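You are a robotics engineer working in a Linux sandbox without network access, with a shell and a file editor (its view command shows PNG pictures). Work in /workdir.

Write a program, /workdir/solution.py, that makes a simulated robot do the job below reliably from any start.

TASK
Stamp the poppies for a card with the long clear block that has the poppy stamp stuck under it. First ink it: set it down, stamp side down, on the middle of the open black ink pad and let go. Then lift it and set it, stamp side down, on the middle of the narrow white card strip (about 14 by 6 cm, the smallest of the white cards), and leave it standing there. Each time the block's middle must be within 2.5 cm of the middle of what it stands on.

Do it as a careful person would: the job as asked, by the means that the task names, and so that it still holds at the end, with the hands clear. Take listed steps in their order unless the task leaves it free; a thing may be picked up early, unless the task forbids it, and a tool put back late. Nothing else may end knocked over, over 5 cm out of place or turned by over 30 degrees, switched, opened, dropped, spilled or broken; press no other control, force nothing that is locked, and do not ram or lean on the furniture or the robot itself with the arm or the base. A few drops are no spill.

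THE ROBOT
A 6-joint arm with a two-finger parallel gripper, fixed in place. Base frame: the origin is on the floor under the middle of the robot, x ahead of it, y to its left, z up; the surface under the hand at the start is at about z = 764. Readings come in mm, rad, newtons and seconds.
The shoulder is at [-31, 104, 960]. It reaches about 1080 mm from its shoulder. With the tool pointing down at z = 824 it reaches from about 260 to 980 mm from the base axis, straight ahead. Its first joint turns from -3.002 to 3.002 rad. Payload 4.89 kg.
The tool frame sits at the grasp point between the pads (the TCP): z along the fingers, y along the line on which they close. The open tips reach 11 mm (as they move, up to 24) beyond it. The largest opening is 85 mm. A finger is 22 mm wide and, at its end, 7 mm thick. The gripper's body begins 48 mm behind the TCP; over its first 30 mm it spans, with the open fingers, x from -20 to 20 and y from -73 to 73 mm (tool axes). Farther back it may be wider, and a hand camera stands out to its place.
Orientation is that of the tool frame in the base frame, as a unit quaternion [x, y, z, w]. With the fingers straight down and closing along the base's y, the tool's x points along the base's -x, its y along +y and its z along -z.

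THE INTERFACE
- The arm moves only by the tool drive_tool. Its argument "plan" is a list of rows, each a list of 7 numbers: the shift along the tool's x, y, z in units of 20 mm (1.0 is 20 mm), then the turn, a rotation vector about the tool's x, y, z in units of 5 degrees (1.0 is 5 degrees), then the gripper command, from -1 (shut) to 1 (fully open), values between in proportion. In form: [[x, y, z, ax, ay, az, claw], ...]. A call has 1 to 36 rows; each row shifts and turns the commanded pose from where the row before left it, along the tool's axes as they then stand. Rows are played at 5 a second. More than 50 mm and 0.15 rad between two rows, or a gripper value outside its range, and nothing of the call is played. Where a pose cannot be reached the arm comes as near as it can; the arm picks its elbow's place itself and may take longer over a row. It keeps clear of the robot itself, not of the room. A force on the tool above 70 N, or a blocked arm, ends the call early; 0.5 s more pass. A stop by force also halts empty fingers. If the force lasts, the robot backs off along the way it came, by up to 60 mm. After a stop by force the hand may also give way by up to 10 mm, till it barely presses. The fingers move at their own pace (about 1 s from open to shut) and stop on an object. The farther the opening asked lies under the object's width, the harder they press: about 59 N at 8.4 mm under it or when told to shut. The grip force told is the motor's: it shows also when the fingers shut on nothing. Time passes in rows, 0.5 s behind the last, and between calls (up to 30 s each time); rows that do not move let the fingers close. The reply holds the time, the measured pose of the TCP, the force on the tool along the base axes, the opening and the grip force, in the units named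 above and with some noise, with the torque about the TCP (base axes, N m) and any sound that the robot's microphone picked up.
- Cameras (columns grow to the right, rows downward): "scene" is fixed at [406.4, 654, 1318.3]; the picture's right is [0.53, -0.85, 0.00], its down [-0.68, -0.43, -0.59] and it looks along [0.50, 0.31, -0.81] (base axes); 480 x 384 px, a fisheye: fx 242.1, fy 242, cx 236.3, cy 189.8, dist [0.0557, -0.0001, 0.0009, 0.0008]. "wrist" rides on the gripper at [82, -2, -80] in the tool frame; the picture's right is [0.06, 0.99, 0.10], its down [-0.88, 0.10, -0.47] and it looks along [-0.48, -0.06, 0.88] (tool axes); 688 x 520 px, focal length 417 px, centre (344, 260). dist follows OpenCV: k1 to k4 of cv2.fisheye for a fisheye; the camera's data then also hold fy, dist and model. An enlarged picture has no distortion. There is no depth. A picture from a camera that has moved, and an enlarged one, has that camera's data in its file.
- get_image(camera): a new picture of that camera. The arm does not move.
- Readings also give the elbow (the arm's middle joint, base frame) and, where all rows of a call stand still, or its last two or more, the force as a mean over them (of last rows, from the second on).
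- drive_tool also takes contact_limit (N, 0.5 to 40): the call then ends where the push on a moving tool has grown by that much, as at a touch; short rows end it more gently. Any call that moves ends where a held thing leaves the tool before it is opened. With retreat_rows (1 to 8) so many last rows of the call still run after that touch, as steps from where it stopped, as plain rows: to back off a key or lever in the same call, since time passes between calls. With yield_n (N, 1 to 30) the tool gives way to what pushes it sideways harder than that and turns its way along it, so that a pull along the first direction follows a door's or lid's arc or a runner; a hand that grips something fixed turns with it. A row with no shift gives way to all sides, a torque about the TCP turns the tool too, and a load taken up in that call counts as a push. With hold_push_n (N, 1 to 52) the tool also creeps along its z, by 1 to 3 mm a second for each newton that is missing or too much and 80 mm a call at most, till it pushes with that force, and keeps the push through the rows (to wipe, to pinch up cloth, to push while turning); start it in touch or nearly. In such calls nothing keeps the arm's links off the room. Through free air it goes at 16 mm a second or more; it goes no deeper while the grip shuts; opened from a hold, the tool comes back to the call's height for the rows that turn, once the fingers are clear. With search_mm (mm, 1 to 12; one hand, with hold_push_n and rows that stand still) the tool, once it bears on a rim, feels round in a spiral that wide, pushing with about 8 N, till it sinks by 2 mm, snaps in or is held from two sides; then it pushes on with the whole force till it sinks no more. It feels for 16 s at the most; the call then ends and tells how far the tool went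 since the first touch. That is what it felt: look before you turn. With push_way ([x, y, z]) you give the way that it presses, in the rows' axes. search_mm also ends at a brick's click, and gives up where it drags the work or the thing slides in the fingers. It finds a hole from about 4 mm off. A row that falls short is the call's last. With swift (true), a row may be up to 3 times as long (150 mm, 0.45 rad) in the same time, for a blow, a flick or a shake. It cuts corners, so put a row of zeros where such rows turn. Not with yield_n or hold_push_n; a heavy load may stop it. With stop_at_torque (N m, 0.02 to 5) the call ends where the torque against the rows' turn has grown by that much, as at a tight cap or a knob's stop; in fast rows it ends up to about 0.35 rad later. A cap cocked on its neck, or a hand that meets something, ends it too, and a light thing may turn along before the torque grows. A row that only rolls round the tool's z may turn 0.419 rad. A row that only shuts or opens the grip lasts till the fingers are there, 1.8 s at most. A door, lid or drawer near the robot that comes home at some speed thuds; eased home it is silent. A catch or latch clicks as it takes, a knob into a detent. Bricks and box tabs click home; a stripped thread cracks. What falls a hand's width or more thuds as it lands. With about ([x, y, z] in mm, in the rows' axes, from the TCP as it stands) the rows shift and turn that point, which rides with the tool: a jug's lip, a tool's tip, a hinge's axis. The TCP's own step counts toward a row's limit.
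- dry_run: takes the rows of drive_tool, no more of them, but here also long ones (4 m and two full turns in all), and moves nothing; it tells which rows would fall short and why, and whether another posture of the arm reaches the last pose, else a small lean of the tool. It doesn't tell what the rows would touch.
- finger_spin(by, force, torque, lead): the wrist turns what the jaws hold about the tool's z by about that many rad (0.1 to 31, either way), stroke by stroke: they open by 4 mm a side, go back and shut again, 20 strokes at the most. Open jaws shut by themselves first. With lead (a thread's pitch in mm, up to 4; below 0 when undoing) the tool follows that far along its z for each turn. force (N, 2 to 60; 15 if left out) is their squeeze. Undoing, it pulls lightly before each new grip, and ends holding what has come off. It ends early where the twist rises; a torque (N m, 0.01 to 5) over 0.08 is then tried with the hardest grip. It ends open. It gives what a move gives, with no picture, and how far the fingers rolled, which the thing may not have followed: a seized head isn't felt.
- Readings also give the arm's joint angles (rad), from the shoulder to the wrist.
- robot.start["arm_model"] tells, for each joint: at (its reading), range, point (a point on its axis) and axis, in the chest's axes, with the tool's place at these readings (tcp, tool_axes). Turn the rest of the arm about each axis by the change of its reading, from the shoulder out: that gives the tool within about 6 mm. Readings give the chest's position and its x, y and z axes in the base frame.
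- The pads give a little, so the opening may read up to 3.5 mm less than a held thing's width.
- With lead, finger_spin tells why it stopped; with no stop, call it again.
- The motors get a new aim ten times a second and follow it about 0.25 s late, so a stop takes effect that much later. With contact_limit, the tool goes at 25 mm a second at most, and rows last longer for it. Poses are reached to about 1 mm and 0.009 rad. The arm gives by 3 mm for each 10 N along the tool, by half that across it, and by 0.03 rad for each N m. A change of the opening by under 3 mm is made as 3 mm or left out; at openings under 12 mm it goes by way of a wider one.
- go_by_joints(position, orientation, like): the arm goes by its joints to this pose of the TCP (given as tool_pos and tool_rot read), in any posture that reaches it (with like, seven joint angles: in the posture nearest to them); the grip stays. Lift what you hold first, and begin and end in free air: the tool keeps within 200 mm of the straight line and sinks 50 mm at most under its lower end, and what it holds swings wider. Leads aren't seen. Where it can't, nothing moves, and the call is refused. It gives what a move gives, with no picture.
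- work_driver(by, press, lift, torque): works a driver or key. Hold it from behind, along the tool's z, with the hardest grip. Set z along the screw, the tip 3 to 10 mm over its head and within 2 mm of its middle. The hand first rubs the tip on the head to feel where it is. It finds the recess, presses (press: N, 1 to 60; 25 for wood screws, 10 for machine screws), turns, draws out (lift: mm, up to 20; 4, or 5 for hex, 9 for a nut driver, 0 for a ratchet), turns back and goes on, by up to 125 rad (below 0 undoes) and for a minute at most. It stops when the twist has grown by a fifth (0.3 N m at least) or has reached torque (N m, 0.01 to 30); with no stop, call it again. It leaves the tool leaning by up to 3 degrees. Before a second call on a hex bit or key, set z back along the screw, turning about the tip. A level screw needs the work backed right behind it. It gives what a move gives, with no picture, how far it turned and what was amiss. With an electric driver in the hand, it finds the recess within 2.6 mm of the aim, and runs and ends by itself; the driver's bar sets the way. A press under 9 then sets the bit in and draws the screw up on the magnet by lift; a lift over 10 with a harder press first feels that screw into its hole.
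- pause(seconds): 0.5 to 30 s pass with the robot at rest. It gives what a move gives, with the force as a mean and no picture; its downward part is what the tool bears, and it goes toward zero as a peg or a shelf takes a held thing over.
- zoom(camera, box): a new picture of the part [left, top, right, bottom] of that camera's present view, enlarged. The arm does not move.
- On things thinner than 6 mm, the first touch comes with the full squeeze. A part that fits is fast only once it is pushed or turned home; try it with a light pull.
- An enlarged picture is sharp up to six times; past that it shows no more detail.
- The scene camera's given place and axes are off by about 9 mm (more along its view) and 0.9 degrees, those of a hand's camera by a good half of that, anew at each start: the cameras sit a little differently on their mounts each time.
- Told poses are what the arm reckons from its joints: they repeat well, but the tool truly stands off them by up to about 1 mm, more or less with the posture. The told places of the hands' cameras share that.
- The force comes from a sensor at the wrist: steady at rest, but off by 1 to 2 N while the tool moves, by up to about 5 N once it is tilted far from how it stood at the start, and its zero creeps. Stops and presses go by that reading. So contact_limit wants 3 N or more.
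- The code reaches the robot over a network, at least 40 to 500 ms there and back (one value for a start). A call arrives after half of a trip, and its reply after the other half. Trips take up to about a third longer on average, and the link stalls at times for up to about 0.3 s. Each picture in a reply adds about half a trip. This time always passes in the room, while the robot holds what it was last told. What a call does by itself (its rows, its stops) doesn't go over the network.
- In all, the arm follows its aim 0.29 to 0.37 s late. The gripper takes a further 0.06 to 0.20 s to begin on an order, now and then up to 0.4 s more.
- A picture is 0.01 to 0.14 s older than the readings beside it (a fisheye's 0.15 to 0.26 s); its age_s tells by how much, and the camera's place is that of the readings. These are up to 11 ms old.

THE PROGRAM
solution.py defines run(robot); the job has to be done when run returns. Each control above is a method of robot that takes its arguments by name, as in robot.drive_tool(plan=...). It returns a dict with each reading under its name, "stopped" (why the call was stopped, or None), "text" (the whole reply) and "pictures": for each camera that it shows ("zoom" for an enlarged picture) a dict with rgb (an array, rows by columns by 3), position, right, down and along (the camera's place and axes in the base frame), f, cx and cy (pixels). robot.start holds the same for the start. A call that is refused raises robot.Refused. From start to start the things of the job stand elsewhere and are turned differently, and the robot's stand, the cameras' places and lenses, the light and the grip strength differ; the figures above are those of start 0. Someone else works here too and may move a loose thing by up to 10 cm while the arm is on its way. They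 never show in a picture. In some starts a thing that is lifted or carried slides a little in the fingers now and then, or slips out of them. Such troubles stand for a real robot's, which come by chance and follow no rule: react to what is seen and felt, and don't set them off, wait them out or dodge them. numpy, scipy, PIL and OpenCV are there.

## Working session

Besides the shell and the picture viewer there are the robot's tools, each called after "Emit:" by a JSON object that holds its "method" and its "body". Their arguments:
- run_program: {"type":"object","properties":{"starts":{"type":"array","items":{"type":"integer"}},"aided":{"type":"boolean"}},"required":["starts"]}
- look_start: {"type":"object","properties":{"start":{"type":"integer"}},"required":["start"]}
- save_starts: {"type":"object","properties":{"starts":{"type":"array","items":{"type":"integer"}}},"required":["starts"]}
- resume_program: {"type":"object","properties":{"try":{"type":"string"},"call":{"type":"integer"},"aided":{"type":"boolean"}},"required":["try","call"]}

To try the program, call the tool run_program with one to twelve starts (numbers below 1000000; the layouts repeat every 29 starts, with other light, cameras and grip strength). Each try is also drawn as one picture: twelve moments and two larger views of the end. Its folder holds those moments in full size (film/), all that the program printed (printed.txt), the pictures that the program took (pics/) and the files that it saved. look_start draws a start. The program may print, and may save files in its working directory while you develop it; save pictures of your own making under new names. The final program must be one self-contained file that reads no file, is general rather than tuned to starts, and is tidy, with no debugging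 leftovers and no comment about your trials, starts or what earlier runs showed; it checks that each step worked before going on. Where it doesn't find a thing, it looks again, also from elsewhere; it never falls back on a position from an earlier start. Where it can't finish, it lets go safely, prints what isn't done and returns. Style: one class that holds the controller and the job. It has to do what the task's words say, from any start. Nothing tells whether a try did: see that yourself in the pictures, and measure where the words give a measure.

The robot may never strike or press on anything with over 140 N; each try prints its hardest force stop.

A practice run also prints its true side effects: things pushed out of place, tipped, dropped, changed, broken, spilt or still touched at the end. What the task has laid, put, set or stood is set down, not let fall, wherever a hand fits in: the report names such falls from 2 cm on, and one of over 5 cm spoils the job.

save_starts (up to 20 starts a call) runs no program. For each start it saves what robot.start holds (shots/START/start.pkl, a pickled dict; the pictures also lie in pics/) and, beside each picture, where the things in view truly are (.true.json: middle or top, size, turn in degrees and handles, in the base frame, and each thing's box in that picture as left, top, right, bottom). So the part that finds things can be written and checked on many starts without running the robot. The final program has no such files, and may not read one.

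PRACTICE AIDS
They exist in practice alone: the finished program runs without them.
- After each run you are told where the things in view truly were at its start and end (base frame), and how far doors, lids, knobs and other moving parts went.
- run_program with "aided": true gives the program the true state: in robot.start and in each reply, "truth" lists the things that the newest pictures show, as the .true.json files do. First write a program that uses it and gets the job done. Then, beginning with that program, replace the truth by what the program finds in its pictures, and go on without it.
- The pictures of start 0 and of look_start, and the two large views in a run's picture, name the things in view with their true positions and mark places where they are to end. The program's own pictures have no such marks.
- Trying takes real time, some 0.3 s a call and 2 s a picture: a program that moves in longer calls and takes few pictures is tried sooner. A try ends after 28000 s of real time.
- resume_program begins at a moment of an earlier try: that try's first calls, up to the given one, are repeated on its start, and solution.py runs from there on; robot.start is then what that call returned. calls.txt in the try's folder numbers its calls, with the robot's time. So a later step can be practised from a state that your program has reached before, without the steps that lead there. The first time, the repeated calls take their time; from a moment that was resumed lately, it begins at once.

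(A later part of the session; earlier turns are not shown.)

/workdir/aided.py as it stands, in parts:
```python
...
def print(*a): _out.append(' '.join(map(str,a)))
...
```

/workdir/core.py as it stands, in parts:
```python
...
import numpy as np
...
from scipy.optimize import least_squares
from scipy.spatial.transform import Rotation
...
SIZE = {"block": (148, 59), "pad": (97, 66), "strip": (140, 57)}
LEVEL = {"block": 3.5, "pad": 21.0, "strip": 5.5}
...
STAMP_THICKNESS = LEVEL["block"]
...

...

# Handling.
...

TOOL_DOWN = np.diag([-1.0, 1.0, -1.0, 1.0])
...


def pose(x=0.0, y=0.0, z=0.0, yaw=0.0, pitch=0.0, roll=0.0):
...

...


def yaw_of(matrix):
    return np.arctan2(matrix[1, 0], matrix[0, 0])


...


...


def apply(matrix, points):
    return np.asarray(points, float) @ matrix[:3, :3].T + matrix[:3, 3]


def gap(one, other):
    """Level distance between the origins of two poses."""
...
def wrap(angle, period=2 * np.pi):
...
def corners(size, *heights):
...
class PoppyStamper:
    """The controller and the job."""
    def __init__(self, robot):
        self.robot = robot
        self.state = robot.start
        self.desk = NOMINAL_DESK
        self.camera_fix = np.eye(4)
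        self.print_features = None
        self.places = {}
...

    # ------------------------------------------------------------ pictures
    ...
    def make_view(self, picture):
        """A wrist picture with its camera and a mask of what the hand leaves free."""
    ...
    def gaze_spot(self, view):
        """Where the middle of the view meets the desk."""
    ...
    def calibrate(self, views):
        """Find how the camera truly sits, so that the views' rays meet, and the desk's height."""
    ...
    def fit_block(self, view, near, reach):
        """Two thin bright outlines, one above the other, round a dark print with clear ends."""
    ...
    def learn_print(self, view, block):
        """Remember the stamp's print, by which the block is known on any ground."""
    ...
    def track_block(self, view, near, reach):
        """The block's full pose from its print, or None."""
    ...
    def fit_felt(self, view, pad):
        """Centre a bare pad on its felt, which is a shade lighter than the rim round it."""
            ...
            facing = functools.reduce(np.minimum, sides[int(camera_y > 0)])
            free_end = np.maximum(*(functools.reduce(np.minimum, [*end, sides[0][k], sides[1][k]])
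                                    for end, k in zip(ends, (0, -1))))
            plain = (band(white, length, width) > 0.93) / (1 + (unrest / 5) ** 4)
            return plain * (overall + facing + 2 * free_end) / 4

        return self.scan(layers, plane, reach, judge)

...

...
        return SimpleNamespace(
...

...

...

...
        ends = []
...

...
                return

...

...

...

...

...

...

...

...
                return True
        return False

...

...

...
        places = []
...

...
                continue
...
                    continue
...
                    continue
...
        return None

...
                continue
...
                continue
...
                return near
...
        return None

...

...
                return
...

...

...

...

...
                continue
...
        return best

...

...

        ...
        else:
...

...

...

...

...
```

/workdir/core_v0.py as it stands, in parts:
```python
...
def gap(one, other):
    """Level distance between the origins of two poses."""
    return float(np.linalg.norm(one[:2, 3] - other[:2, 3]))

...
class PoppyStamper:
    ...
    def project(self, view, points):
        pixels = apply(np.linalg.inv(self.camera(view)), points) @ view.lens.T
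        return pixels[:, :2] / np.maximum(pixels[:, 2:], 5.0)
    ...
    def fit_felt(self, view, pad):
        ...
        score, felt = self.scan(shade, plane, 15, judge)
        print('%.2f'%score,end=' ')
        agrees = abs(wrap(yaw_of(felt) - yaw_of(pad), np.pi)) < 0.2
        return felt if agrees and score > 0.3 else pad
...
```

```bash
cd /workdir && cp core.py core_v0.py && python - <<'E'
s=open('core.py').read()
s=s.replace("        print('%.2f'%score,end=' ')\n","")
s=s.replace('''TOOL_DOWN = np.diag([-1.0, 1.0, -1.0, 1.0])
''','''# Looking. A sweep lists bearing (degrees), range and camera spin of each view of the desk;
# a close view has a distance, a tilt from the vertical and a swing from the robot's side.
SWEEP = ((72, 800, 0.0), (60, 900, 1.1), (48, 820, 0.0), (36, 880, -1.1), (22, 760, 0.0))
WIDE_SWEEP = ((88, 800, 0.0), (72, 960, -1.1), (66, 660, 0.0), (50, 990, -1.1), (44, 660, 1.1),
              (30, 940, 0.0), (18, 660, 1.1), (4, 780, 0.0))
CLOSE_VIEWS = {"block": ((260, 0.1, 0.0), (340, 0.4, 0.4)),
               "pad": ((280, 0.1, 0.0), (320, 0.4, 0.4), (260, 0.4, -0.4)),
               "strip": ((300, 0.85, 0.0), (300, 0.4, 0.0), (260, 0.7, 0.4), (260, 0.7, -0.4))}
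LEAST_SCORE = {"block": 0.2, "pad": 0.58, "strip": 0.6}

# Handling.
LEANS = np.radians([0, 10, 18, 25, 30, 35, 40])
FULL_OPENING = 85.0
GRIP_OPENING = 78.0
HOVER = 60.0
CARRY_HEIGHT = 42.0
TOLERANCE = 15.0
MOST_CARRIES = 12

TOOL_DOWN = np.diag([-1.0, 1.0, -1.0, 1.0])
CAMERA_DOWN = np.array([[0, 1, 0, 0], [1, 0, 0, 0], [0, 0, -1, 0], [0, 0, 0, 1.0]])
''')
s=s.replace('''def yaw_of(matrix):''','''def values_of(matrix):
    """The arguments of `pose` that give this matrix."""
    return np.array([*matrix[:3, 3], *Rotation.from_matrix(matrix[:3, :3]).as_euler("ZYX")])


def yaw_of(matrix):''')
s=s.replace('''def apply(matrix, points):''','''def tilt_of(matrix):
    return np.arccos(min(matrix[2, 2], 1.0))


def level(matrix, z):
    return pose(*matrix[:2, 3], z, yaw_of(matrix))


def apply(matrix, points):''')
s=s.replace('''        self.print_features = None
        self.places = {}
''','''        self.print_features = None
        self.places = {}
        self.overview = []
        self.opening = FULL_OPENING
        self.hold = None
        self.inked = False
        self.arm = self.measure_arm()
        self.mount = inv(self.tool()) @ self.make_view(robot.start["pictures"]["wrist"]).told
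''')
s=s.replace("np.linalg.inv","inv").replace("np.linalg.norm","norm").replace("from scipy.optimize","from numpy.linalg import inv, norm\nfrom scipy.optimize")
s+='''
    # -------------------------------------------------------------- motion

    def measure_arm(self):
        chest = pose(*self.state["chest position"])
        chest[:3, :3] = np.transpose(self.state["chest axes"])
        model = self.state["arm_model"]
        points, axes = np.array(model["point"]), np.array(model["axis"])
        return SimpleNamespace(
            hub=apply(chest, points[0]),
            side=(points[5] - points[0]) @ axes[1],
            span=sum(norm(np.cross(points[b] - points[a], axes[1])) for a, b in ((1, 3), (3, 4))),
            link=abs((points[6] - points[4]) @ axes[5]),
            hand=(model["tcp"] - points[5]) @ axes[6])

    def posture(self, tool):
        """The reach left to spare at a tool pose, and the angles of the first and last joints."""
        across, along = tool[:3, 0], tool[:3, 2]
        wrist = tool[:3, 3] - self.arm.hand * along - self.arm.hub
        first = np.arctan2(wrist[1], wrist[0]) - np.arcsin(min(1, self.arm.side / norm(wrist[:2])))
        normal = np.array([-np.sin(first), np.cos(first), 0])
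        link = np.cross(normal, along)
        link /= norm(link)
        spare = self.arm.span - norm(wrist + self.arm.link * link - self.arm.side * normal)
        return spare, first, np.arctan2(np.cross(link, across) @ along, link @ across)

    def reachable(self, tool, margin=1.0):
        spare, _, last = self.posture(tool)
        return spare > 16 * margin and abs(last) < 3.0 - 0.16 * margin

    def route(self, goal, step):
        """Tool poses on the way to a goal, inside the arm's reach and its wrist's range."""
        ends = []
        for tool in (self.tool(), goal):
            values = values_of(tool @ TOOL_DOWN)
            _, first, last = self.posture(tool)
            values[3] = first - last + wrap(values[3] - first + last)
            ends.append(values)
        way = np.linspace(*ends, 41)
        least = min(12, self.posture(self.tool())[0] - 2, self.posture(goal)[0] - 2)
        for values in way[1:-1]:
            outward = values[:2] - self.arm.hub[:2]
            while self.posture(pose(*values) @ TOOL_DOWN)[0] < least:
                values[:2] -= 2 * outward / norm(outward)
        legs = np.diff(way, axis=0)
        rows = np.maximum(norm(legs[:, :3], axis=1) / step, norm(legs[:, 3:], axis=1) / 0.1)
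        rows = np.concatenate([[0], np.cumsum(rows + 1e-9)])
        return [pose(*(np.interp(row, rows, column) for column in way.T)) @ TOOL_DOWN
                for row in np.linspace(0, rows[-1], int(np.ceil(rows[-1])) + 1)]

    def drive(self, rows, **limits):
        claw = 2 * self.opening / FULL_OPENING - 1
        plan = [[*map(float, row), claw] for row in rows]
        for first in range(0, len(plan), 36):
            self.state = self.robot.drive_tool(plan=plan[first:first + 36], **limits)
            if self.state["stopped"]:
                return

    def advance(self, goal, step, **limits):
        """Drive towards a tool pose, `step` mm a row; tells whether the tool got there."""
        way = self.route(goal, step)
        legs = [inv(a) @ b for a, b in zip(way, way[1:])]
        rows = [[*leg[:3, 3] / 20, *np.degrees(Rotation.from_matrix(leg[:3, :3]).as_rotvec()) / 5]
                for leg in legs]
        self.drive(rows + [np.zeros(6)] * 2, **limits)
        return not self.state["stopped"] and norm((self.tool() - goal)[:3, 3]) < 6

    def move(self, goal, step=40.0):
        if not self.advance(goal, step):
            raise RuntimeError(self.state["stopped"] or "the arm fell short of its goal")

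    def set_fingers(self, opening):
        if opening != self.opening:
            self.opening = opening
            self.drive(np.zeros((3, 6)))

    def holding(self):
        return self.opening == 0 and abs(self.state["gripper_width"] - SIZE["block"][1]) < 7

    # ------------------------------------------------------ finding things

    def snap(self):
        return self.make_view(self.robot.get_image(camera="wrist")["pictures"]["wrist"])

    def snap_enlarged(self):
        rows, columns = self.robot.start["pictures"]["wrist"]["rgb"].shape[:2]
        box = [columns // 6, rows // 6, columns - columns // 6, rows - rows // 6]
        return self.make_view(self.robot.zoom(camera="wrist", box=box)["pictures"]["zoom"])

    def aim(self, spot, distance, tilt, swing=0.0, spin=0.0):
        """Point the camera at a spot, from farther back where the reach demands it."""
        x, y, _ = spot[:3, 3] - self.arm.hub
        for more in np.arange(0, 1.5, 0.1):
            axis = pose(*spot[:3, 3], np.arctan2(y, x) + swing, -min(tilt + more, 0.95))
            camera = axis @ pose(z=distance + 200 * max(tilt + more - 0.95, 0), yaw=spin)
            goal = camera @ CAMERA_DOWN @ inv(self.mount)
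            if self.reachable(goal):
                self.move(goal)
                return True
        return False

    def survey(self, sweep):
        """Take pictures of the desk from high up, and calibrate the camera by them."""
        self.move(pose(z=np.clip(self.posture(self.tool())[0] - 20, 0, 100)) @ self.tool())
        self.overview = []
        for bearing, distance, spin in sweep:
            spot = pose(*self.arm.hub[:2], self.desk, np.radians(bearing)) @ pose(distance)
            if self.aim(spot, 480, 0.45, spin=spin):
                self.overview.append(self.snap())

    def fit(self, name, view, near, reach):
        fitter = {"block": self.fit_block, "pad": self.fit_pad, "strip": self.fit_strip}[name]
        return fitter(view, near, reach)

    def guesses(self, name):
        """Where the survey suggests that a thing may be, the best supported place first."""
        fits = [self.fit(name, view, self.gaze_spot(view), 280) for view in self.overview]
        ranked = sorted(fits, key=lambda fit: -fit[0] - sum(
            score for score, place in fits if gap(place, fit[1]) < 30))
        places = []
        for _, place in ranked:
            if all(gap(place, other) > 60 for other in places):
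                places.append(place)
        return places[:3]

    def inspect_block(self, near):
        for vantage in CLOSE_VIEWS["block"]:
            if not self.aim(near, *vantage):
                continue
            view = self.snap()
            if self.print_features is None:
                score, place = self.fit_block(view, near, 130)
                if score < LEAST_SCORE["block"]:
                    continue
                if gap(place, near) > 40:
                    near = place
                    continue
                self.learn_print(view, place)
            block = self.track_block(view, near, 140)
            if block is not None:
                return block
        return None

    def inspect_target(self, name, near):
        """The pose of the pad or the strip on which two close views agree, or None."""
        sightings = [self.places[name]] if name in self.places else []
        for vantage in CLOSE_VIEWS[name]:
            if not self.aim(near, *vantage):
                continue
            view = self.snap_enlarged() if name == "strip" else self.snap()
            score, place = self.fit(name, view, near, 130)
            if score < LEAST_SCORE[name]:
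                continue
            near = self.fit_felt(view, place) if name == "pad" else place
            if any(gap(near, other) < 10 for other in sightings):
                return near
            sightings.append(near)
        return None

    def candidates(self, name):
        if name in self.places:
            yield self.places[name]
            self.survey(SWEEP)
        yield from self.guesses(name)
        self.survey(WIDE_SWEEP)
        yield from self.guesses(name)

    def find(self, name):
        """Look closely where a thing was last seen, and then all over the desk."""
        for near in self.candidates(name):
            place = self.inspect_block(near) if name == "block" else self.inspect_target(name, near)
            if place is not None:
                self.places[name] = place
                return
        raise LookupError(f"the {name} was not found")

    # ---------------------------------------------------- handling the block

    def hold_for(self, block, shift, flip, lean):
        """The tool's pose in the block's frame, with the fingertips clear of desk and pad."""
        tip = 1.5 + 19.4 * np.cos(lean) + 11 * np.sin(lean)
        tips = apply(block, list(itertools.product(shift + np.array([-20, 0, 20]),
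                                                   (-48, -30, 30, 48), (1.5,))))
        on_pad = (np.abs(apply(inv(self.places["pad"]), tips)[:, :2])
                  < np.array(SIZE["pad"]) / 2 + 3).all(axis=1)
        lack = max(np.max(self.desk + np.where(on_pad, LEVEL["pad"], 1) - tips[:, 2]), 0)
        return pose(shift, 0, tip + lack, flip, lean) @ TOOL_DOWN, lack

    def plan_carry(self, block, target, askew_cost):
        """The hold on the block, and its pose on the target, that suit the arm best."""
        def within_reach(tool, margin):
            return all(self.reachable(pose(z=z) @ tool, margin) for z in (0, HOVER))

        best_cost, best = np.inf, None
        for shift, lean, flip in itertools.product((0, 20, -20, 40, -40), LEANS, (0, np.pi)):
            hold, lack = self.hold_for(block, shift, flip, lean)
            hold_cost = lean + abs(shift) / 12 + lack / 2
            if lack > 10 or hold_cost >= best_cost or not within_reach(block @ hold, 0.4):
                continue
            wrist = self.posture(block @ hold)[2]
            for turn in np.radians(range(-180, 180, 10)):
                goal = target @ pose(z=STAMP_THICKNESS, yaw=turn)
                cost = (hold_cost + askew_cost * abs(wrap(turn, np.pi)) + 0.03 * abs(wrist)
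                        + 0.1 * abs(self.posture(goal @ hold)[2] - wrist))
                if cost < best_cost and within_reach(goal @ hold, 1.0):
                    best_cost, best = cost, (hold, goal)
        if best is None:
            raise RuntimeError("no hold on the block is within reach")
        return best

    def sight_block(self, near):
        """The pose of the block lying below the open hand."""
        block = self.track_block(self.snap(), near, 110)
        if block is None:
            raise RuntimeError("the block is not where it was expected")
        self.places["block"] = level(block, block[2, 3]) if tilt_of(block) < 0.08 else block
        return self.places["block"]

    def measure_hold(self):
        """See how the block sits in the fingers, between which it can only slide and pitch."""
        block = self.track_block(self.snap(), self.tool() @ inv(self.hold), 40)
        if block is None or not self.holding():
            raise RuntimeError("the block is not in the hand")
        x, _, z, flip, lean, _ = values_of(inv(block) @ self.tool() @ TOOL_DOWN)
        self.hold = pose(x, 0, z, np.pi * round(flip / np.pi), lean) @ TOOL_DOWN

    def pick(self, target, askew_cost):
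        """Grip the block so that it can be set on the target; gives its pose there."""
        for _ in range(3):
            block = self.places["block"]
            hold, goal = self.plan_carry(block, target, askew_cost)
            self.move(pose(z=HOVER) @ block @ hold)
            change = values_of(inv(block) @ self.sight_block(block))
            if norm(change[:2]) < 8 and abs(change[3]) < 0.1:
                break
        else:
            raise RuntimeError("the block does not lie still")
        grasp = self.places["block"] @ hold
        self.set_fingers(GRIP_OPENING)
        self.move(pose(z=30) @ grasp, 15)
        if not self.advance(grasp, 5, contact_limit=6):
            raise RuntimeError("the fingers met something on the way down")
        self.set_fingers(0)
        self.hold = hold
        self.measure_hold()
        return goal

    def convey(self, goal):
        """Carry the block low over the desk to above a goal, watching how it sits."""
        height = self.desk + CARRY_HEIGHT
        block = self.tool() @ inv(self.hold)
        self.move(pose(z=height - block[2, 3]) @ self.tool(), 8)
        above = level(goal, height)
        self.measure_hold()
        self.move(level(block, height) @ self.hold, 8)
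        self.move(above @ self.hold, 22)
        self.measure_hold()
        self.move(above @ self.hold, 8)

    def set_down(self, goal):
        """Lower the block until it bears on what lies at the goal's height."""
        if self.advance(pose(z=6) @ goal @ self.hold, 4, contact_limit=5):
            self.advance(pose(z=-10) @ goal @ self.hold, 1.2, contact_limit=4)
        touched = bool(self.state["stopped"])
        self.measure_hold()
        block = self.tool() @ inv(self.hold)
        if not touched or abs(block[2, 3] - goal[2, 3]) > 10 or gap(block, goal) > TOLERANCE:
            raise RuntimeError("the block did not come to rest where it should")

    def let_go(self):
        if self.hold is not None:
            block = self.tool() @ inv(self.hold)
            self.places["block"] = level(block, min(block[2, 3], self.desk + LEVEL["pad"]))
        self.hold = None
        self.set_fingers(max(self.opening, GRIP_OPENING))
        if self.tool()[2, 3] < self.desk + CARRY_HEIGHT + HOVER:
            self.move(pose(z=HOVER) @ self.tool(), 15)

    def carry(self, name):
        goal = self.pick(self.places[name], 2 if name == "pad" else 10)
        self.convey(goal)
        self.set_down(goal)
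        self.let_go()

    # ------------------------------------------------------------- the job

    def stands_on(self, name, tolerance=TOLERANCE):
        block, target = self.places["block"], self.places[name]
        return (gap(block, target) < tolerance and tilt_of(block) < 0.12
                and abs(block[2, 3] - STAMP_THICKNESS - target[2, 3]) < 9)

    def covers(self, name):
        outlines = [apply(self.places[thing], corners(np.add(SIZE[thing], 15), 0))[:, :2]
                    for thing in ("block", name)]
        return cv2.intersectConvexConvex(*np.float32(outlines))[0] > 0

    def put_back(self):
        """Free the hand, setting a block that is still held back where it first lay."""
        if self.holding():
            _, goal = min(((abs(self.posture(goal @ self.hold)[2]), goal) for goal in (
                self.places["home"] @ pose(z=STAMP_THICKNESS, yaw=turn) for turn in (0, np.pi))),
                key=lambda option: option[0])
            self.convey(goal)
            self.set_down(goal)
        self.let_go()

    def step(self):
        """Make the next carry that the job needs; tells whether the job is done."""
        if self.inked and not self.stands_on("pad", 2 * TOLERANCE):
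            self.inked = False
        name = "strip" if self.inked else "home" if self.covers("pad") else "pad"
        if name != "home":
            self.find(name)
        self.carry(name)
        self.find("block")
        self.inked = name == "pad" and self.stands_on("pad")
        return name == "strip" and self.stands_on("strip")

    def work(self):
        self.survey(SWEEP)
        if not self.calibrate(self.overview):
            raise LookupError("the desk was not found")
        for name in ("strip", "pad", "block"):
            self.find(name)
        self.places["home"] = level(self.places["block"], self.desk)
        for _ in range(MOST_CARRIES):
            try:
                if self.step():
                    return
            except RuntimeError as setback:
                print(f"Trying again: {setback}")
                self.put_back()
                self.find("block")
        raise RuntimeError("too many setbacks")

    def run(self):
        try:
            self.work()
            print("Done: the block was inked and stands on the middle of the strip.")
        except (RuntimeError, LookupError, self.robot.Refused) as reason:
            print(f"Not done: {reason}")


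def run(robot):
    PoppyStamper(robot).run()
'''
open('core.py','w').write(s)
E
cat > devtail.py <<'E'


# ---- development logging
import pickle, sys, time, traceback
_out, _log = [], []
def _fmt(v):
    if isinstance(v, np.ndarray) and v.shape == (4, 4):
        if v[2, 2] < 0: v = v @ TOOL_DOWN
        a = values_of(v); return '<%.1f %.1f %.1f | %.1f %.1f %.1f>' % (*a[:3], *np.degrees(a[3:]))
    if isinstance(v, SimpleNamespace): return 'v%s' % getattr(v, 'n', '')
    if isinstance(v, (tuple, list)): return '(' + ' '.join(map(_fmt, v)) + ')'
    if isinstance(v, (float, np.floating)): return '%.2f' % v
    return str(v)
def _wrap(name):
    f = getattr(PoppyStamper, name)
    def g(self, *a, **k):
        t = time.process_time()
        try: r = f(self, *a, **k)
        except Exception as e:
            _out.append(f'{name}{_fmt(a)} RAISED {e!r}'); raise
        s = self.state; x = ''
        if name in ('advance', 'set_fingers'): x = f" at {_fmt(self.tool())} F{s['ft_force']} w{s['gripper_width']} g{s['grasp_force']} t{s['t']} {s.get('stopped') or ''}"
        if name == 'measure_hold': x = ' hold ' + _fmt(self.hold) + ' block ' + _fmt(self.tool() @ inv(self.hold))
        if name == 'calibrate': x = f' desk {self.desk:.1f} fix {_fmt(self.camera_fix)}'
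        if name == 'make_view':
            r.n = len(_log); w = dict(a[0]); w['png'] = cv2.imencode('.png', w.pop('rgb'))[1]
            tag = '/'.join(fr.name for fr in traceback.extract_stack() if fr.name in dir(PoppyStamper) and fr.name not in ('run', 'work', 'step'))
            _log.append(dict(tag=tag, pic=w, last={k: v for k, v in s.items() if k != 'pictures'}, places=dict(self.places), hold=self.hold, desk=self.desk, fix=self.camera_fix))
            _out.append(f'view {r.n} {tag}'); return r
        _out.append(f'{name}{_fmt(a)} -> {_fmt(r)}{x} [{time.process_time() - t:.1f}s]')
        return r
    setattr(PoppyStamper, name, g)
for _n in 'advance set_fingers measure_hold calibrate make_view fit_block fit_pad fit_felt fit_strip track_block plan_carry guesses find stands_on covers carry moved still_there'.split():
    if hasattr(PoppyStamper, _n): _wrap(_n)
def run(robot):
    try: PoppyStamper(robot).run()
    finally:
        open('out.txt', 'w').write('\n'.join(_out)); pickle.dump(_log, open('log.pkl', 'wb'))
E
cat core.py devtail.py > solution.py; python -c "import solution"; ls runs/005_start0; df -h /workdir | tail -1
```

```text
cal.pkl
calls.txt
film
film.png
fix.npy
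log.pkl
out.txt
pics
printed.txt
solution.py
/dev/vda        252G  2.1G   80G   3% /
```

Emit:
{"method": "run_program", "body": {"starts": [0,5,16]}}

```text
start 0: the program ran to its end; ended at 155 s after 64 calls; force stops 0; side effects: none; picture: runs/008_start0/film.png
truly, at the start (base frame, mm): long acrylic block middle [574.0, 425.0, 775.0], turned -33.0 degrees; black ink pad middle [496.0, 752.0, 776.0], turned 153.0 degrees; white card strip middle [330.0, 760.0, 769.0], its own corners [[258.0, 783.0, 769.0], [365.0, 693.0, 769.0], [401.0, 737.0, 769.0], [295.0, 827.0, 770.0]], 100% lying open; poppy field cling stamp middle [574.0, 423.0, 766.0], turned 147.0 degrees; grid paper middle [318.0, 749.0, 767.0], its own corners [[62.0, 776.0, 767.0], [397.0, 504.0, 767.0], [573.0, 721.0, 767.0], [238.0, 993.0, 767.0]], 100% lying open; folded white card base middle [310.0, 778.0, 768.0], its own corners [[224.0, 783.0, 769.0], [332.0, 694.0, 769.0], [332.0, 694.0, 767.0], [223.0, 783.0, 767.0]], 52% lying open; black cutting mat middle [360.0, 794.0, 765.0], turned -39.0 degrees
truly, at the end (base frame, mm): long acrylic block middle [327.0, 757.0, 780.0], turned 139.0 degrees; black ink pad middle [497.0, 752.0, 776.0], turned 152.0 degrees; white card strip middle [330.0, 760.0, 768.0], its own corners [[258.0, 783.0, 769.0], [365.0, 693.0, 769.0], [401.0, 737.0, 769.0], [295.0, 827.0, 769.0]], 100% lying open; poppy field cling stamp middle [327.0, 758.0, 770.0], turned -41.0 degrees; grid paper middle [318.0, 749.0, 767.0], its own corners [[62.0, 776.0, 767.0], [397.0, 504.0, 767.0], [573.0, 721.0, 767.0], [238.0, 993.0, 767.0]], 100% lying open; folded white card base middle [310.0, 778.0, 768.0], its own corners [[224.0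, 783.0, 769.0], [332.0, 694.0, 769.0], [332.0, 694.0, 767.0], [223.0, 783.0, 767.0]], 52% lying open; black cutting mat middle [360.0, 794.0, 765.0], turned -39.0 degrees; dragonfly cling stamp middle [207.0, 851.0, 771.0], turned -28.0 degrees; poppy stamp case lid middle [200.0, 925.0, 781.0], turned to -0.0 degrees (shut 0.0, open 184.0); poppy stamp case middle [197.0, 926.0, 773.0], turned -28.0 degrees; wooden fern stamp middle [573.0, 989.0, 775.0], turned -45.0 degrees; wooden heart stamp middle [460.0, 1076.0, 775.0], turned -47.0 degrees; wooden star stamp middle [525.0, 1047.0, 775.0], turned -23.0 degrees; square acrylic block middle [662.0, 922.0, 772.0], turned -39.0 degrees; wooden birthday stamp middle [408.0, 1128.0, 775.0], turned -44.0 degrees
truly, parts that move: poppy stamp case lid turns from 0 (shut) to 184 (open) degrees: -0 at the start, -0 to -0 on the way, -0 at the end; stamp cleaner spray trigger turns from 0 (shut) to 20 (open) degrees: -0 at the start, -0 to -0 on the way, -0 at the end
Done: the block was inked and stands on the middle of the strip.

start 5: the program ran to its end; ended at 181 s after 76 calls; force stops 0; side effects: none; picture: runs/008_start5/film.png
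truly, at the start (base frame, mm): long acrylic block middle [601.0, 344.0, 776.0], turned -35.0 degrees; black ink pad middle [369.0, 490.0, 776.0], turned 46.0 degrees; white card strip middle [372.0, 690.0, 769.0], its own corners [[302.0, 716.0, 769.0], [404.0, 621.0, 769.0], [443.0, 663.0, 769.0], [340.0, 758.0, 770.0]], 100% lying open; poppy field cling stamp middle [602.0, 342.0, 766.0], turned 145.0 degrees; stamp cleaner spray trigger middle [806.0, 101.0, 944.0], turned to -0.0 degrees (shut 0.0, open 20.0); stamp scrub pad middle [739.0, 216.0, 771.0], turned -57.0 degrees; black ink pad lid middle [702.0, 512.0, 770.0], turned -34.0 degrees; sponge middle [810.0, 371.0, 780.0]; stamp cleaner spray middle [836.0, 111.0, 876.0], turned 19.0 degrees
truly, at the end (base frame, mm): long acrylic block middle [374.0, 693.0, 780.0], turned -43.0 degrees; black ink pad middle [369.0, 490.0, 776.0], turned 47.0 degrees; white card strip middle [372.0, 690.0, 769.0], its own corners [[302.0, 716.0, 769.0], [404.0, 621.0, 769.0], [443.0, 663.0, 769.0], [340.0, 758.0, 770.0]], 100% lying open; poppy field cling stamp middle [374.0, 692.0, 770.0], turned 137.0 degrees; folded white card base middle [354.0, 709.0, 768.0], its own corners [[267.0, 717.0, 769.0], [372.0, 624.0, 769.0], [372.0, 624.0, 767.0], [267.0, 717.0, 767.0]], 52% lying open; black cutting mat middle [404.0, 723.0, 765.0], turned -42.0 degrees; grid paper middle [360.0, 679.0, 767.0], its own corners [[106.0, 718.0, 767.0], [429.0, 431.0, 767.0], [614.0, 640.0, 767.0], [291.0, 927.0, 767.0]], 100% lying open; dragonfly cling stamp middle [254.0, 786.0, 771.0], turned -31.0 degrees; poppy stamp case lid middle [250.0, 860.0, 781.0], turned to -0.0 degrees (shut 0.0, open 184.0); poppy stamp case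 middle [247.0, 862.0, 774.0], turned -31.0 degrees; wooden fern stamp middle [629.0, 911.0, 775.0], turned 20.0 degrees; square acrylic block middle [713.0, 845.0, 772.0], turned -54.0 degrees; small acrylic block middle [789.0, 762.0, 772.0], turned -55.0 degrees
truly, parts that move: stamp cleaner spray trigger turns from 0 (shut) to 20 (open) degrees: -0 at the start, -0 to -0 on the way, -0 at the end; poppy stamp case lid turns from 0 (shut) to 184 (open) degrees: -0 at the start, -0 to -0 on the way, -0 at the end
Done: the block was inked and stands on the middle of the strip.

start 16: the program ran to its end; ended at 173 s after 65 calls; force stops 0; side effects: none; picture: runs/008_start16/film.png
truly, at the start (base frame, mm): long acrylic block middle [730.0, 409.0, 774.0], turned -41.0 degrees; black ink pad middle [638.0, 843.0, 774.0], turned -92.0 degrees; white card strip middle [537.0, 776.0, 767.0], its own corners [[470.0, 809.0, 768.0], [562.0, 704.0, 767.0], [605.0, 742.0, 768.0], [512.0, 847.0, 768.0]], 100% lying open
truly, at the end (base frame, mm): long acrylic block middle [538.0, 780.0, 778.0], turned 131.0 degrees; black ink pad middle [639.0, 843.0, 774.0], turned -92.0 degrees; white card strip middle [537.0, 775.0, 767.0], its own corners [[469.0, 809.0, 768.0], [562.0, 704.0, 768.0], [605.0, 742.0, 768.0], [512.0, 847.0, 768.0]], 100% lying open; grid paper middle [524.0, 766.0, 765.0], its own corners [[275.0, 831.0, 765.0], [567.0, 513.0, 765.0], [772.0, 702.0, 765.0], [480.0, 1020.0, 765.0]], 100% lying open; poppy field cling stamp middle [539.0, 781.0, 768.0], turned -49.0 degrees; folded white card base middle [521.0, 796.0, 766.0], its own corners [[435.0, 813.0, 767.0], [530.0, 710.0, 767.0], [530.0, 710.0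, 766.0], [435.0, 813.0, 766.0]], 52% lying open; black cutting mat middle [572.0, 805.0, 764.0], turned -47.0 degrees; dragonfly cling stamp middle [429.0, 884.0, 769.0], turned -37.0 degrees; poppy stamp case lid middle [433.0, 958.0, 779.0], turned to -0.0 degrees (shut 0.0, open 184.0); poppy stamp case middle [430.0, 959.0, 772.0], turned -37.0 degrees; wooden heart stamp middle [702.0, 1062.0, 774.0], turned -59.0 degrees; black ink pad lid middle [841.0, 561.0, 769.0], turned -59.0 degrees; wooden fern stamp middle [828.0, 958.0, 774.0], turned -54.0 degrees; wooden star stamp middle [777.0, 1042.0, 774.0], turned -82.0 degrees; plywood gift tag middle [336.0, 1097.0, 764.0], turned 41.0 degrees; square acrylic block middle [893.0, 888.0, 770.0], turned -33.0 degrees
truly, parts that move: poppy stamp case lid turns from 0 (shut) to 184 (open) degrees: -0 at the start, -0 to -0 on the way, -0 at the end
Done: the block was inked and stands on the middle of the strip.
```

```bash
cd /workdir && cut -c1-210 runs/008_start5/out.txt | grep -v '^view' | sed -e 's/advance(<[^>]*>/adv(/' -e 's/track_block(\(v[0-9]*\) <[^>]*>/track(\1/' | cut -c1-170; cat runs/008_start5/printed.txt
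```

```text
adv( 40.00) -> True at <520.6 292.7 1156.6 | 0.0 0.0 0.0> F[0.0, 0.0, 0.0] w85.2 g0.1 t1.8  [0.0s]
adv( 40.00) -> True at <255.8 642.6 1121.2 | 74.1 -3.6 2.5> F[0.2, -0.5, -0.2] w85.2 g0.0 t5.7  [0.0s]
adv( 40.00) -> True at <395.2 663.0 1107.2 | 118.5 10.3 -20.3> F[0.5, -0.4, -0.1] w85.2 g0.0 t9.3  [0.0s]
adv( 40.00) -> True at <513.1 522.7 1120.9 | 50.4 -3.4 2.3> F[-0.1, 0.0, -0.4] w85.2 g0.1 t13.5  [0.0s]
adv( 40.00) -> True at <678.2 412.0 1115.8 | -18.6 8.4 26.0> F[0.3, 0.6, 0.4] w85.2 g0.0 t17.7  [0.0s]
adv( 40.00) -> True at <640.5 248.4 1121.4 | 24.0 -3.4 2.4> F[0.5, 0.2, 0.4] w85.2 g0.0 t21.2  [0.0s]
calibrate((v1 v2 v3 v4 v5)) -> True desk 761.5 fix <2.9 -4.0 5.6 | 0.3 0.1 0.2> [2.0s]
fit_strip(v1 <302.0 758.0 761.5 | 0.0 0.0 0.0> 280) -> (0.85 <375.2 688.3 767.0 | 137.5 0.0 0.0>) [3.5s]
fit_strip(v2 <511.5 771.8 761.5 | 0.0 0.0 0.0> 280) -> (0.84 <375.7 688.2 767.0 | 138.0 0.0 0.0>) [3.6s]
fit_strip(v3 <602.0 607.9 761.5 | 0.0 0.0 0.0> 280) -> (0.85 <374.1 689.0 767.0 | 137.0 0.0 0.0>) [3.5s]
fit_strip(v4 <768.4 524.3 761.5 | 0.0 0.0 0.0> 280) -> (0.03 <746.8 464.4 767.0 | 48.0 0.0 0.0>) [3.4s]
fit_strip(v5 <758.2 286.3 761.5 | 0.0 0.0 0.0> 280) -> (0.40 <774.7 487.7 767.0 | 87.0 0.0 0.0>) [3.4s]
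guesses(strip) -> (<374.1 689.0 767.0 | 137.0 0.0 0.0> <774.7 487.7 767.0 | 87.0 0.0 0.0>) [17.5s]
adv( 40.00) -> True at <310.9 581.9 926.2 | 68.2 -26.6 1.3> F[1.1, 0.0, 1.0] w85.2 g0.1 t44.9  [0.0s]
fit_strip(v6 <374.1 689.0 767.0 | 137.0 0.0 0.0> 130) -> (0.89 <374.0 691.9 767.0 | 137.0 0.0 0.0>) [1.0s]
adv( 40.00) -> True at <345.6 660.1 964.1 | 67.9 -0.6 2.5> F[0.3, 0.0, -1.0] w85.2 g0.1 t48.5  [0.0s]
fit_strip(v7 <374.0 691.9 767.0 | 137.0 0.0 0.0> 130) -> (0.90 <372.7 690.4 767.0 | 137.0 0.0 0.0>) [1.0s]
find(strip) -> None [19.6s]
fit_pad(v1 <302.0 758.0 761.5 | 0.0 0.0 0.0> 280) -> (0.41 <366.9 491.2 782.5 | 130.5 0.0 0.0>) [0.7s]
fit_pad(v2 <511.5 771.8 761.5 | 0.0 0.0 0.0> 280) -> (0.35 <444.0 1043.5 782.5 | 124.0 0.0 0.0>) [0.7s]
fit_pad(v3 <602.0 607.9 761.5 | 0.0 0.0 0.0> 280) -> (0.53 <678.9 708.9 782.5 | 45.5 0.0 0.0>) [0.7s]
fit_pad(v4 <768.4 524.3 761.5 | 0.0 0.0 0.0> 280) -> (0.40 <1010.5 433.7 782.5 | 46.0 0.0 0.0>) [0.7s]
fit_pad(v5 <758.2 286.3 761.5 | 0.0 0.0 0.0> 280) -> (0.47 <791.0 343.9 782.5 | 139.0 0.0 0.0>) [0.8s]
guesses(pad) -> (<678.9 708.9 782.5 | 45.5 0.0 0.0> <791.0 343.9 782.5 | 139.0 0.0 0.0> <366.9 491.2 782.5 | 130.5 0.0 0.0>) [3.7s]
adv( 40.00) -> True at <636.0 678.8 957.1 | 50.9 -6.3 2.3> F[0.1, -0.2, 0.1] w85.2 g0.0 t56.4  [0.0s]
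fit_pad(v8 <678.9 708.9 782.5 | 45.5 0.0 0.0> 130) -> (0.26 <731.0 590.1 782.5 | 170.0 0.0 0.0>) [0.2s]
adv( 40.00) -> True at <645.7 647.0 992.2 | 74.0 -6.4 2.2> F[0.0, 0.3, -0.1] w85.2 g0.0 t59.2  [0.0s]
fit_pad(v9 <678.9 708.9 782.5 | 45.5 0.0 0.0> 130) -> (0.27 <733.6 591.3 782.5 | 164.0 0.0 0.0>) [0.2s]
adv( 40.00) -> True at <636.7 702.1 939.7 | 28.3 -6.2 2.2> F[-0.4, -0.3, 0.4] w85.2 g0.0 t62.6  [0.0s]
fit_pad(v10 <678.9 708.9 782.5 | 45.5 0.0 0.0> 130) -> (0.27 <728.1 588.6 782.5 | 8.0 0.0 0.0>) [0.2s]
adv( 40.00) -> True at <788.2 357.0 965.6 | 27.6 10.7 2.7> F[-0.2, 0.7, -0.4] w85.2 g0.0 t66.5  [0.0s]
fit_pad(v11 <791.0 343.9 782.5 | 139.0 0.0 0.0> 130) -> (0.49 <794.3 346.3 782.5 | 140.0 0.0 0.0>) [0.2s]
adv( 40.00) -> True at <749.5 317.4 998.0 | 50.0 -0.5 2.7> F[-0.1, 0.1, 0.4] w85.2 g0.1 t69.3  [0.0s]
fit_pad(v12 <791.0 343.9 782.5 | 139.0 0.0 0.0> 130) -> (0.52 <793.2 343.4 782.5 | 142.5 0.0 0.0>) [0.3s]
adv( 40.00) -> True at <765.8 354.8 943.0 | 4.7 -1.0 2.5> F[-0.1, -0.3, 0.2] w85.2 g0.1 t72.7  [0.0s]
fit_pad(v13 <791.0 343.9 782.5 | 139.0 0.0 0.0> 130) -> (0.48 <793.8 345.3 782.5 | 136.0 0.0 0.0>) [0.4s]
adv( 40.00) -> True at <367.7 516.6 963.9 | 60.1 16.9 3.3> F[0.5, -0.2, -0.4] w85.2 g0.0 t76.9  [0.0s]
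fit_pad(v14 <366.9 491.2 782.5 | 130.5 0.0 0.0> 130) -> (0.84 <364.2 486.8 782.5 | 137.0 0.0 0.0>) [0.4s]
fit_felt(v14 <364.2 486.8 782.5 | 137.0 0.0 0.0>) -> <367.7 490.4 782.5 | 136.0 0.0 0.0> [0.1s]
adv( 40.00) -> True at <347.7 445.5 998.1 | 83.2 -0.9 2.2> F[0.1, 0.2, -0.8] w85.2 g0.0 t80.2  [0.0s]
fit_pad(v15 <367.7 490.4 782.5 | 136.0 0.0 0.0> 130) -> (0.85 <364.7 484.8 782.5 | 134.0 0.0 0.0>) [0.4s]
fit_felt(v15 <364.7 484.8 782.5 | 134.0 0.0 0.0>) -> <368.1 489.9 782.5 | 136.5 0.0 0.0> [0.1s]
find(pad) -> None [6.5s]
fit_block(v1 <302.0 758.0 761.5 | 0.0 0.0 0.0> 280) -> (0.16 <224.8 874.6 765.0 | 13.0 0.0 0.0>) [2.8s]
fit_block(v2 <511.5 771.8 761.5 | 0.0 0.0 0.0> 280) -> (0.14 <644.1 930.2 765.0 | 125.5 0.0 0.0>) [2.8s]
fit_block(v3 <602.0 607.9 761.5 | 0.0 0.0 0.0> 280) -> (0.39 <602.3 345.1 765.0 | 145.0 0.0 0.0>) [2.9s]
fit_block(v4 <768.4 524.3 761.5 | 0.0 0.0 0.0> 280) -> (0.37 <601.3 345.0 765.0 | 144.5 0.0 0.0>) [2.8s]
fit_block(v5 <758.2 286.3 761.5 | 0.0 0.0 0.0> 280) -> (0.36 <602.1 344.8 765.0 | 144.5 0.0 0.0>) [2.9s]
guesses(block) -> (<602.3 345.1 765.0 | 145.0 0.0 0.0> <224.8 874.6 765.0 | 13.0 0.0 0.0> <644.1 930.2 765.0 | 125.5 0.0 0.0>) [14.2s]
adv( 40.00) -> True at <614.6 366.9 925.3 | 34.7 16.8 3.1> F[-0.4, 0.5, -0.8] w85.2 g0.1 t96.2  [0.0s]
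fit_block(v16 <602.3 345.1 765.0 | 145.0 0.0 0.0> 130) -> (0.34 <600.9 344.9 765.0 | 144.5 0.0 0.0>) [0.9s]
track(v16 140) -> <600.9 344.9 765.1 | 144.5 -0.2 0.1> [0.3s]
find(block) -> None [15.5s]
covers(pad) -> False [0.0s]
adv( 40.00) -> True at <368.9 515.9 963.3 | 59.9 16.6 2.8> F[0.8, 0.1, -0.9] w85.2 g0.0 t100.4  [0.0s]
fit_pad(v17 <368.1 489.9 782.5 | 136.5 0.0 0.0> 130) -> (0.86 <364.7 486.3 782.5 | 136.0 0.0 0.0>) [0.4s]
fit_felt(v17 <364.7 486.3 782.5 | 136.0 0.0 0.0>) -> <368.1 489.9 782.5 | 136.5 0.0 0.0> [0.1s]
find(pad) -> None [0.6s]
plan_carry(<600.9 344.9 765.1 | 144.5 -0.2 0.1> <368.1 489.9 782.5 | 136.5 0.0 0.0> 2) -> (<0.0 0.0 20.9 | 180.0 0.0 0.0> <368.1 489.9 786.0 | 136.5 0.0 0.0>) [0.0s]
adv( 40.00) -> True at <601.2 345.4 844.2 | -35.6 0.5 -0.2> F[-0.7, 0.4, 0.0] w85.2 g0.0 t105.9  [0.0s]
track(v18 110) -> <601.6 344.0 765.1 | 144.5 -0.1 -0.1> [0.2s]
set_fingers(78.00) -> None at <601.1 345.5 844.3 | -35.6 0.5 -0.2> F[-0.5, 0.3, 0.3] w78.3 g0.1 t108.2  [0.0s]
adv( 15) -> True at <601.3 343.6 816.0 | -35.6 -0.0 0.3> F[-0.1, -0.1, 0.4] w78.3 g0.0 t110.0  [0.0s]
adv( 5) -> True at <602.2 344.2 786.3 | -35.2 0.1 -0.3> F[0.0, 0.3, 0.3] w78.3 g0.1 t112.6  [0.0s]
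set_fingers(0) -> None at <602.3 344.2 786.5 | -35.2 0.1 -0.1> F[0.1, 0.3, 0.0] w58.8 g28.4 t114.7  [0.0s]
track(v19 40) -> <602.0 344.5 765.1 | 144.7 -0.1 -0.0> [0.1s]
measure_hold() -> None hold <-0.3 0.0 21.4 | -180.0 -0.0 0.0> block <602.0 344.4 765.1 | 144.8 -0.1 0.1> [0.1s]
adv( 8) -> True at <602.1 344.2 824.6 | -35.2 0.1 -0.3> F[0.2, -0.1, -1.7] w58.8 g29.0 t117.4  [0.0s]
track(v20 40) -> <601.8 344.5 797.4 | 144.8 0.2 0.1> [0.1s]
measure_hold() -> None hold <-0.5 0.0 27.2 | 180.0 0.3 0.0> block <601.7 344.3 797.4 | 144.8 0.2 0.3> [0.1s]
adv( 8) -> True at <602.2 344.2 830.4 | -35.2 0.1 -0.3> F[-0.2, -0.2, -1.9] w58.8 g28.7 t119.2  [0.0s]
adv( 22) -> True at <368.6 489.6 830.9 | -43.4 0.6 0.3> F[0.4, 0.2, -1.2] w58.8 g28.5 t123.1  [0.0s]
track(v21 40) -> <368.2 490.1 795.9 | 136.5 0.0 -0.4> [0.1s]
measure_hold() -> None hold <-0.6 0.0 35.0 | -180.0 0.6 0.0> block <368.3 490.1 795.9 | 136.6 0.0 -0.3> [0.1s]
adv( 8) -> True at <368.7 489.6 838.3 | -43.4 0.6 0.3> F[0.0, 0.3, -2.3] w58.8 g28.9 t125.0  [0.0s]
adv( 4) -> True at <368.0 489.1 826.8 | -43.4 0.7 -0.1> F[0.1, 0.4, -1.4] w58.8 g28.8 t126.8  [0.0s]
adv( 1.20) -> False at <368.0 488.7 822.5 | -43.4 0.7 -0.1> F[-0.1, -0.5, 1.2] w58.8 g28.7 t129.4 stopped in row 9: the force on the tool changed by as much as was asked;
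track(v22 40) -> <367.2 489.0 787.3 | 136.5 -0.1 0.1> [0.0s]
measure_hold() -> None hold <-0.7 0.0 35.2 | -180.0 0.5 0.0> block <367.4 489.2 787.3 | 136.6 -0.1 0.1> [0.1s]
set_fingers(78.00) -> None at <368.7 489.5 821.3 | -43.4 0.7 -0.1> F[-0.5, 0.2, 0.2] w78.3 g0.1 t131.7  [0.0s]
adv( 15) -> True at <368.3 489.1 881.2 | -43.4 0.7 -0.1> F[0.0, 0.0, -0.4] w78.3 g0.0 t134.0  [0.0s]
carry(pad) -> None [0.8s]
adv( 40.00) -> True at <369.3 515.8 942.9 | 59.8 16.6 2.8> F[-0.4, 0.5, -1.1] w78.3 g0.0 t139.0  [0.0s]
track(v23 140) -> <367.1 491.5 786.2 | 137.2 0.5 -0.3> [0.2s]
find(block) -> None [0.2s]
stands_on(pad) -> True [0.0s]
stands_on(pad 30.00) -> True [0.0s]
adv( 40.00) -> True at <310.0 584.8 927.7 | 67.9 -26.4 1.3> F[1.1, -0.4, 1.0] w78.3 g0.1 t142.3  [0.0s]
fit_strip(v24 <372.7 690.4 767.0 | 137.0 0.0 0.0> 130) -> (0.90 <374.7 692.6 767.0 | 137.0 0.0 0.0>) [1.8s]
find(strip) -> None [1.9s]
plan_carry(<367.1 491.5 786.2 | 137.2 0.5 -0.3> <374.7 692.6 767.0 | 137.0 0.0 0.0> 10) -> (<0.0 0.0 20.9 | 180.0 0.0 0.0> <374.7 692.6 770.5 | 137.0 0.0 0.0>) [0.0s]
adv( 40.00) -> True at <367.6 491.3 865.9 | -42.6 -0.3 0.2> F[0.2, 0.2, -0.4] w78.3 g0.1 t149.6  [0.0s]
track(v25 110) -> <368.1 490.5 786.4 | 137.2 -0.2 -0.3> [0.2s]
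set_fingers(78.00) -> None at <367.6 491.3 865.9 | -42.6 -0.3 0.2> F[0.2, 0.2, -0.4] w78.3 g0.1 t149.6  [0.0s]
adv( 15) -> True at <368.1 490.7 837.5 | -42.6 0.2 0.3> F[0.1, -0.4, 0.6] w78.3 g0.0 t151.8  [0.0s]
adv( 5) -> True at <368.1 490.5 807.3 | -43.0 -0.1 -0.3> F[0.0, 0.1, 0.6] w78.3 g0.1 t154.4  [0.0s]
set_fingers(0) -> None at <368.1 490.5 807.4 | -43.0 -0.1 -0.3> F[0.2, -0.3, 0.6] w59.1 g28.7 t156.5  [0.0s]
track(v26 40) -> <368.0 490.7 786.3 | 137.2 -0.1 -0.3> [0.1s]
measure_hold() -> None hold <-0.1 0.0 21.1 | 180.0 -0.3 0.0> block <367.9 490.5 786.3 | 137.0 -0.1 0.3> [0.1s]
adv( 8) -> True at <367.9 490.5 824.5 | -43.0 -0.2 -0.2> F[-0.1, -0.2, -2.2] w59.1 g28.3 t158.8  [0.0s]
track(v27 40) -> <367.9 490.3 803.5 | 137.2 -0.2 -0.2> [0.1s]
measure_hold() -> None hold <0.2 0.0 21.0 | 180.0 -0.4 0.0> block <367.9 490.4 803.5 | 137.0 -0.2 0.2> [0.1s]
adv( 8) -> True at <367.9 490.4 824.4 | -43.0 -0.1 -0.3> F[0.0, -0.3, -2.4] w59.1 g28.1 t160.7  [0.0s]
adv( 22) -> True at <374.8 693.5 824.7 | -43.1 -0.4 0.4> F[-0.1, -0.1, -1.8] w59.1 g28.5 t163.9  [0.0s]
track(v28 40) -> <375.1 693.5 803.7 | 137.2 0.2 -0.9> [0.1s]
measure_hold() -> None hold <0.2 0.0 21.0 | 180.0 -0.2 0.0> block <375.1 693.5 803.7 | 136.9 0.2 -0.4> [0.1s]
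adv( 8) -> True at <374.4 692.8 824.2 | -43.1 -0.4 -0.1> F[0.4, -0.5, -1.6] w59.1 g28.6 t165.8  [0.0s]
adv( 4) -> True at <374.2 692.9 797.8 | -43.1 -0.4 -0.1> F[0.2, 0.1, -1.3] w59.1 g28.2 t168.5  [0.0s]
adv( 1.20) -> False at <374.4 693.0 790.9 | -43.1 -0.4 -0.1> F[0.2, 0.1, 0.8] w59.1 g28.2 t171.1 stopped in row 9: the force on the tool changed by as much as was asked; 
track(v29 40) -> <374.3 692.9 769.9 | 137.2 0.1 -0.4> [0.1s]
measure_hold() -> None hold <-0.1 0.0 21.0 | 180.0 -0.3 0.0> block <374.3 693.0 769.9 | 136.9 0.1 0.1> [0.1s]
set_fingers(78.00) -> None at <374.3 693.1 790.1 | -43.1 0.1 -0.1> F[0.2, -0.2, 0.2] w78.3 g0.0 t173.4  [0.0s]
adv( 15) -> True at <374.2 692.9 850.3 | -43.1 0.1 -0.1> F[0.0, -0.1, -0.2] w78.3 g0.0 t175.7  [0.0s]
carry(strip) -> None [0.9s]
adv( 40.00) -> True at <372.3 719.8 930.9 | 68.0 16.6 2.8> F[-0.3, -0.6, -0.9] w78.3 g0.0 t181.0  [0.0s]
track(v30 140) -> <373.4 694.0 769.2 | 137.0 0.4 -0.0> [0.3s]
find(block) -> None [0.4s]
stands_on(strip) -> True [0.0s]
Done: the block was inked and stands on the middle of the strip.
```

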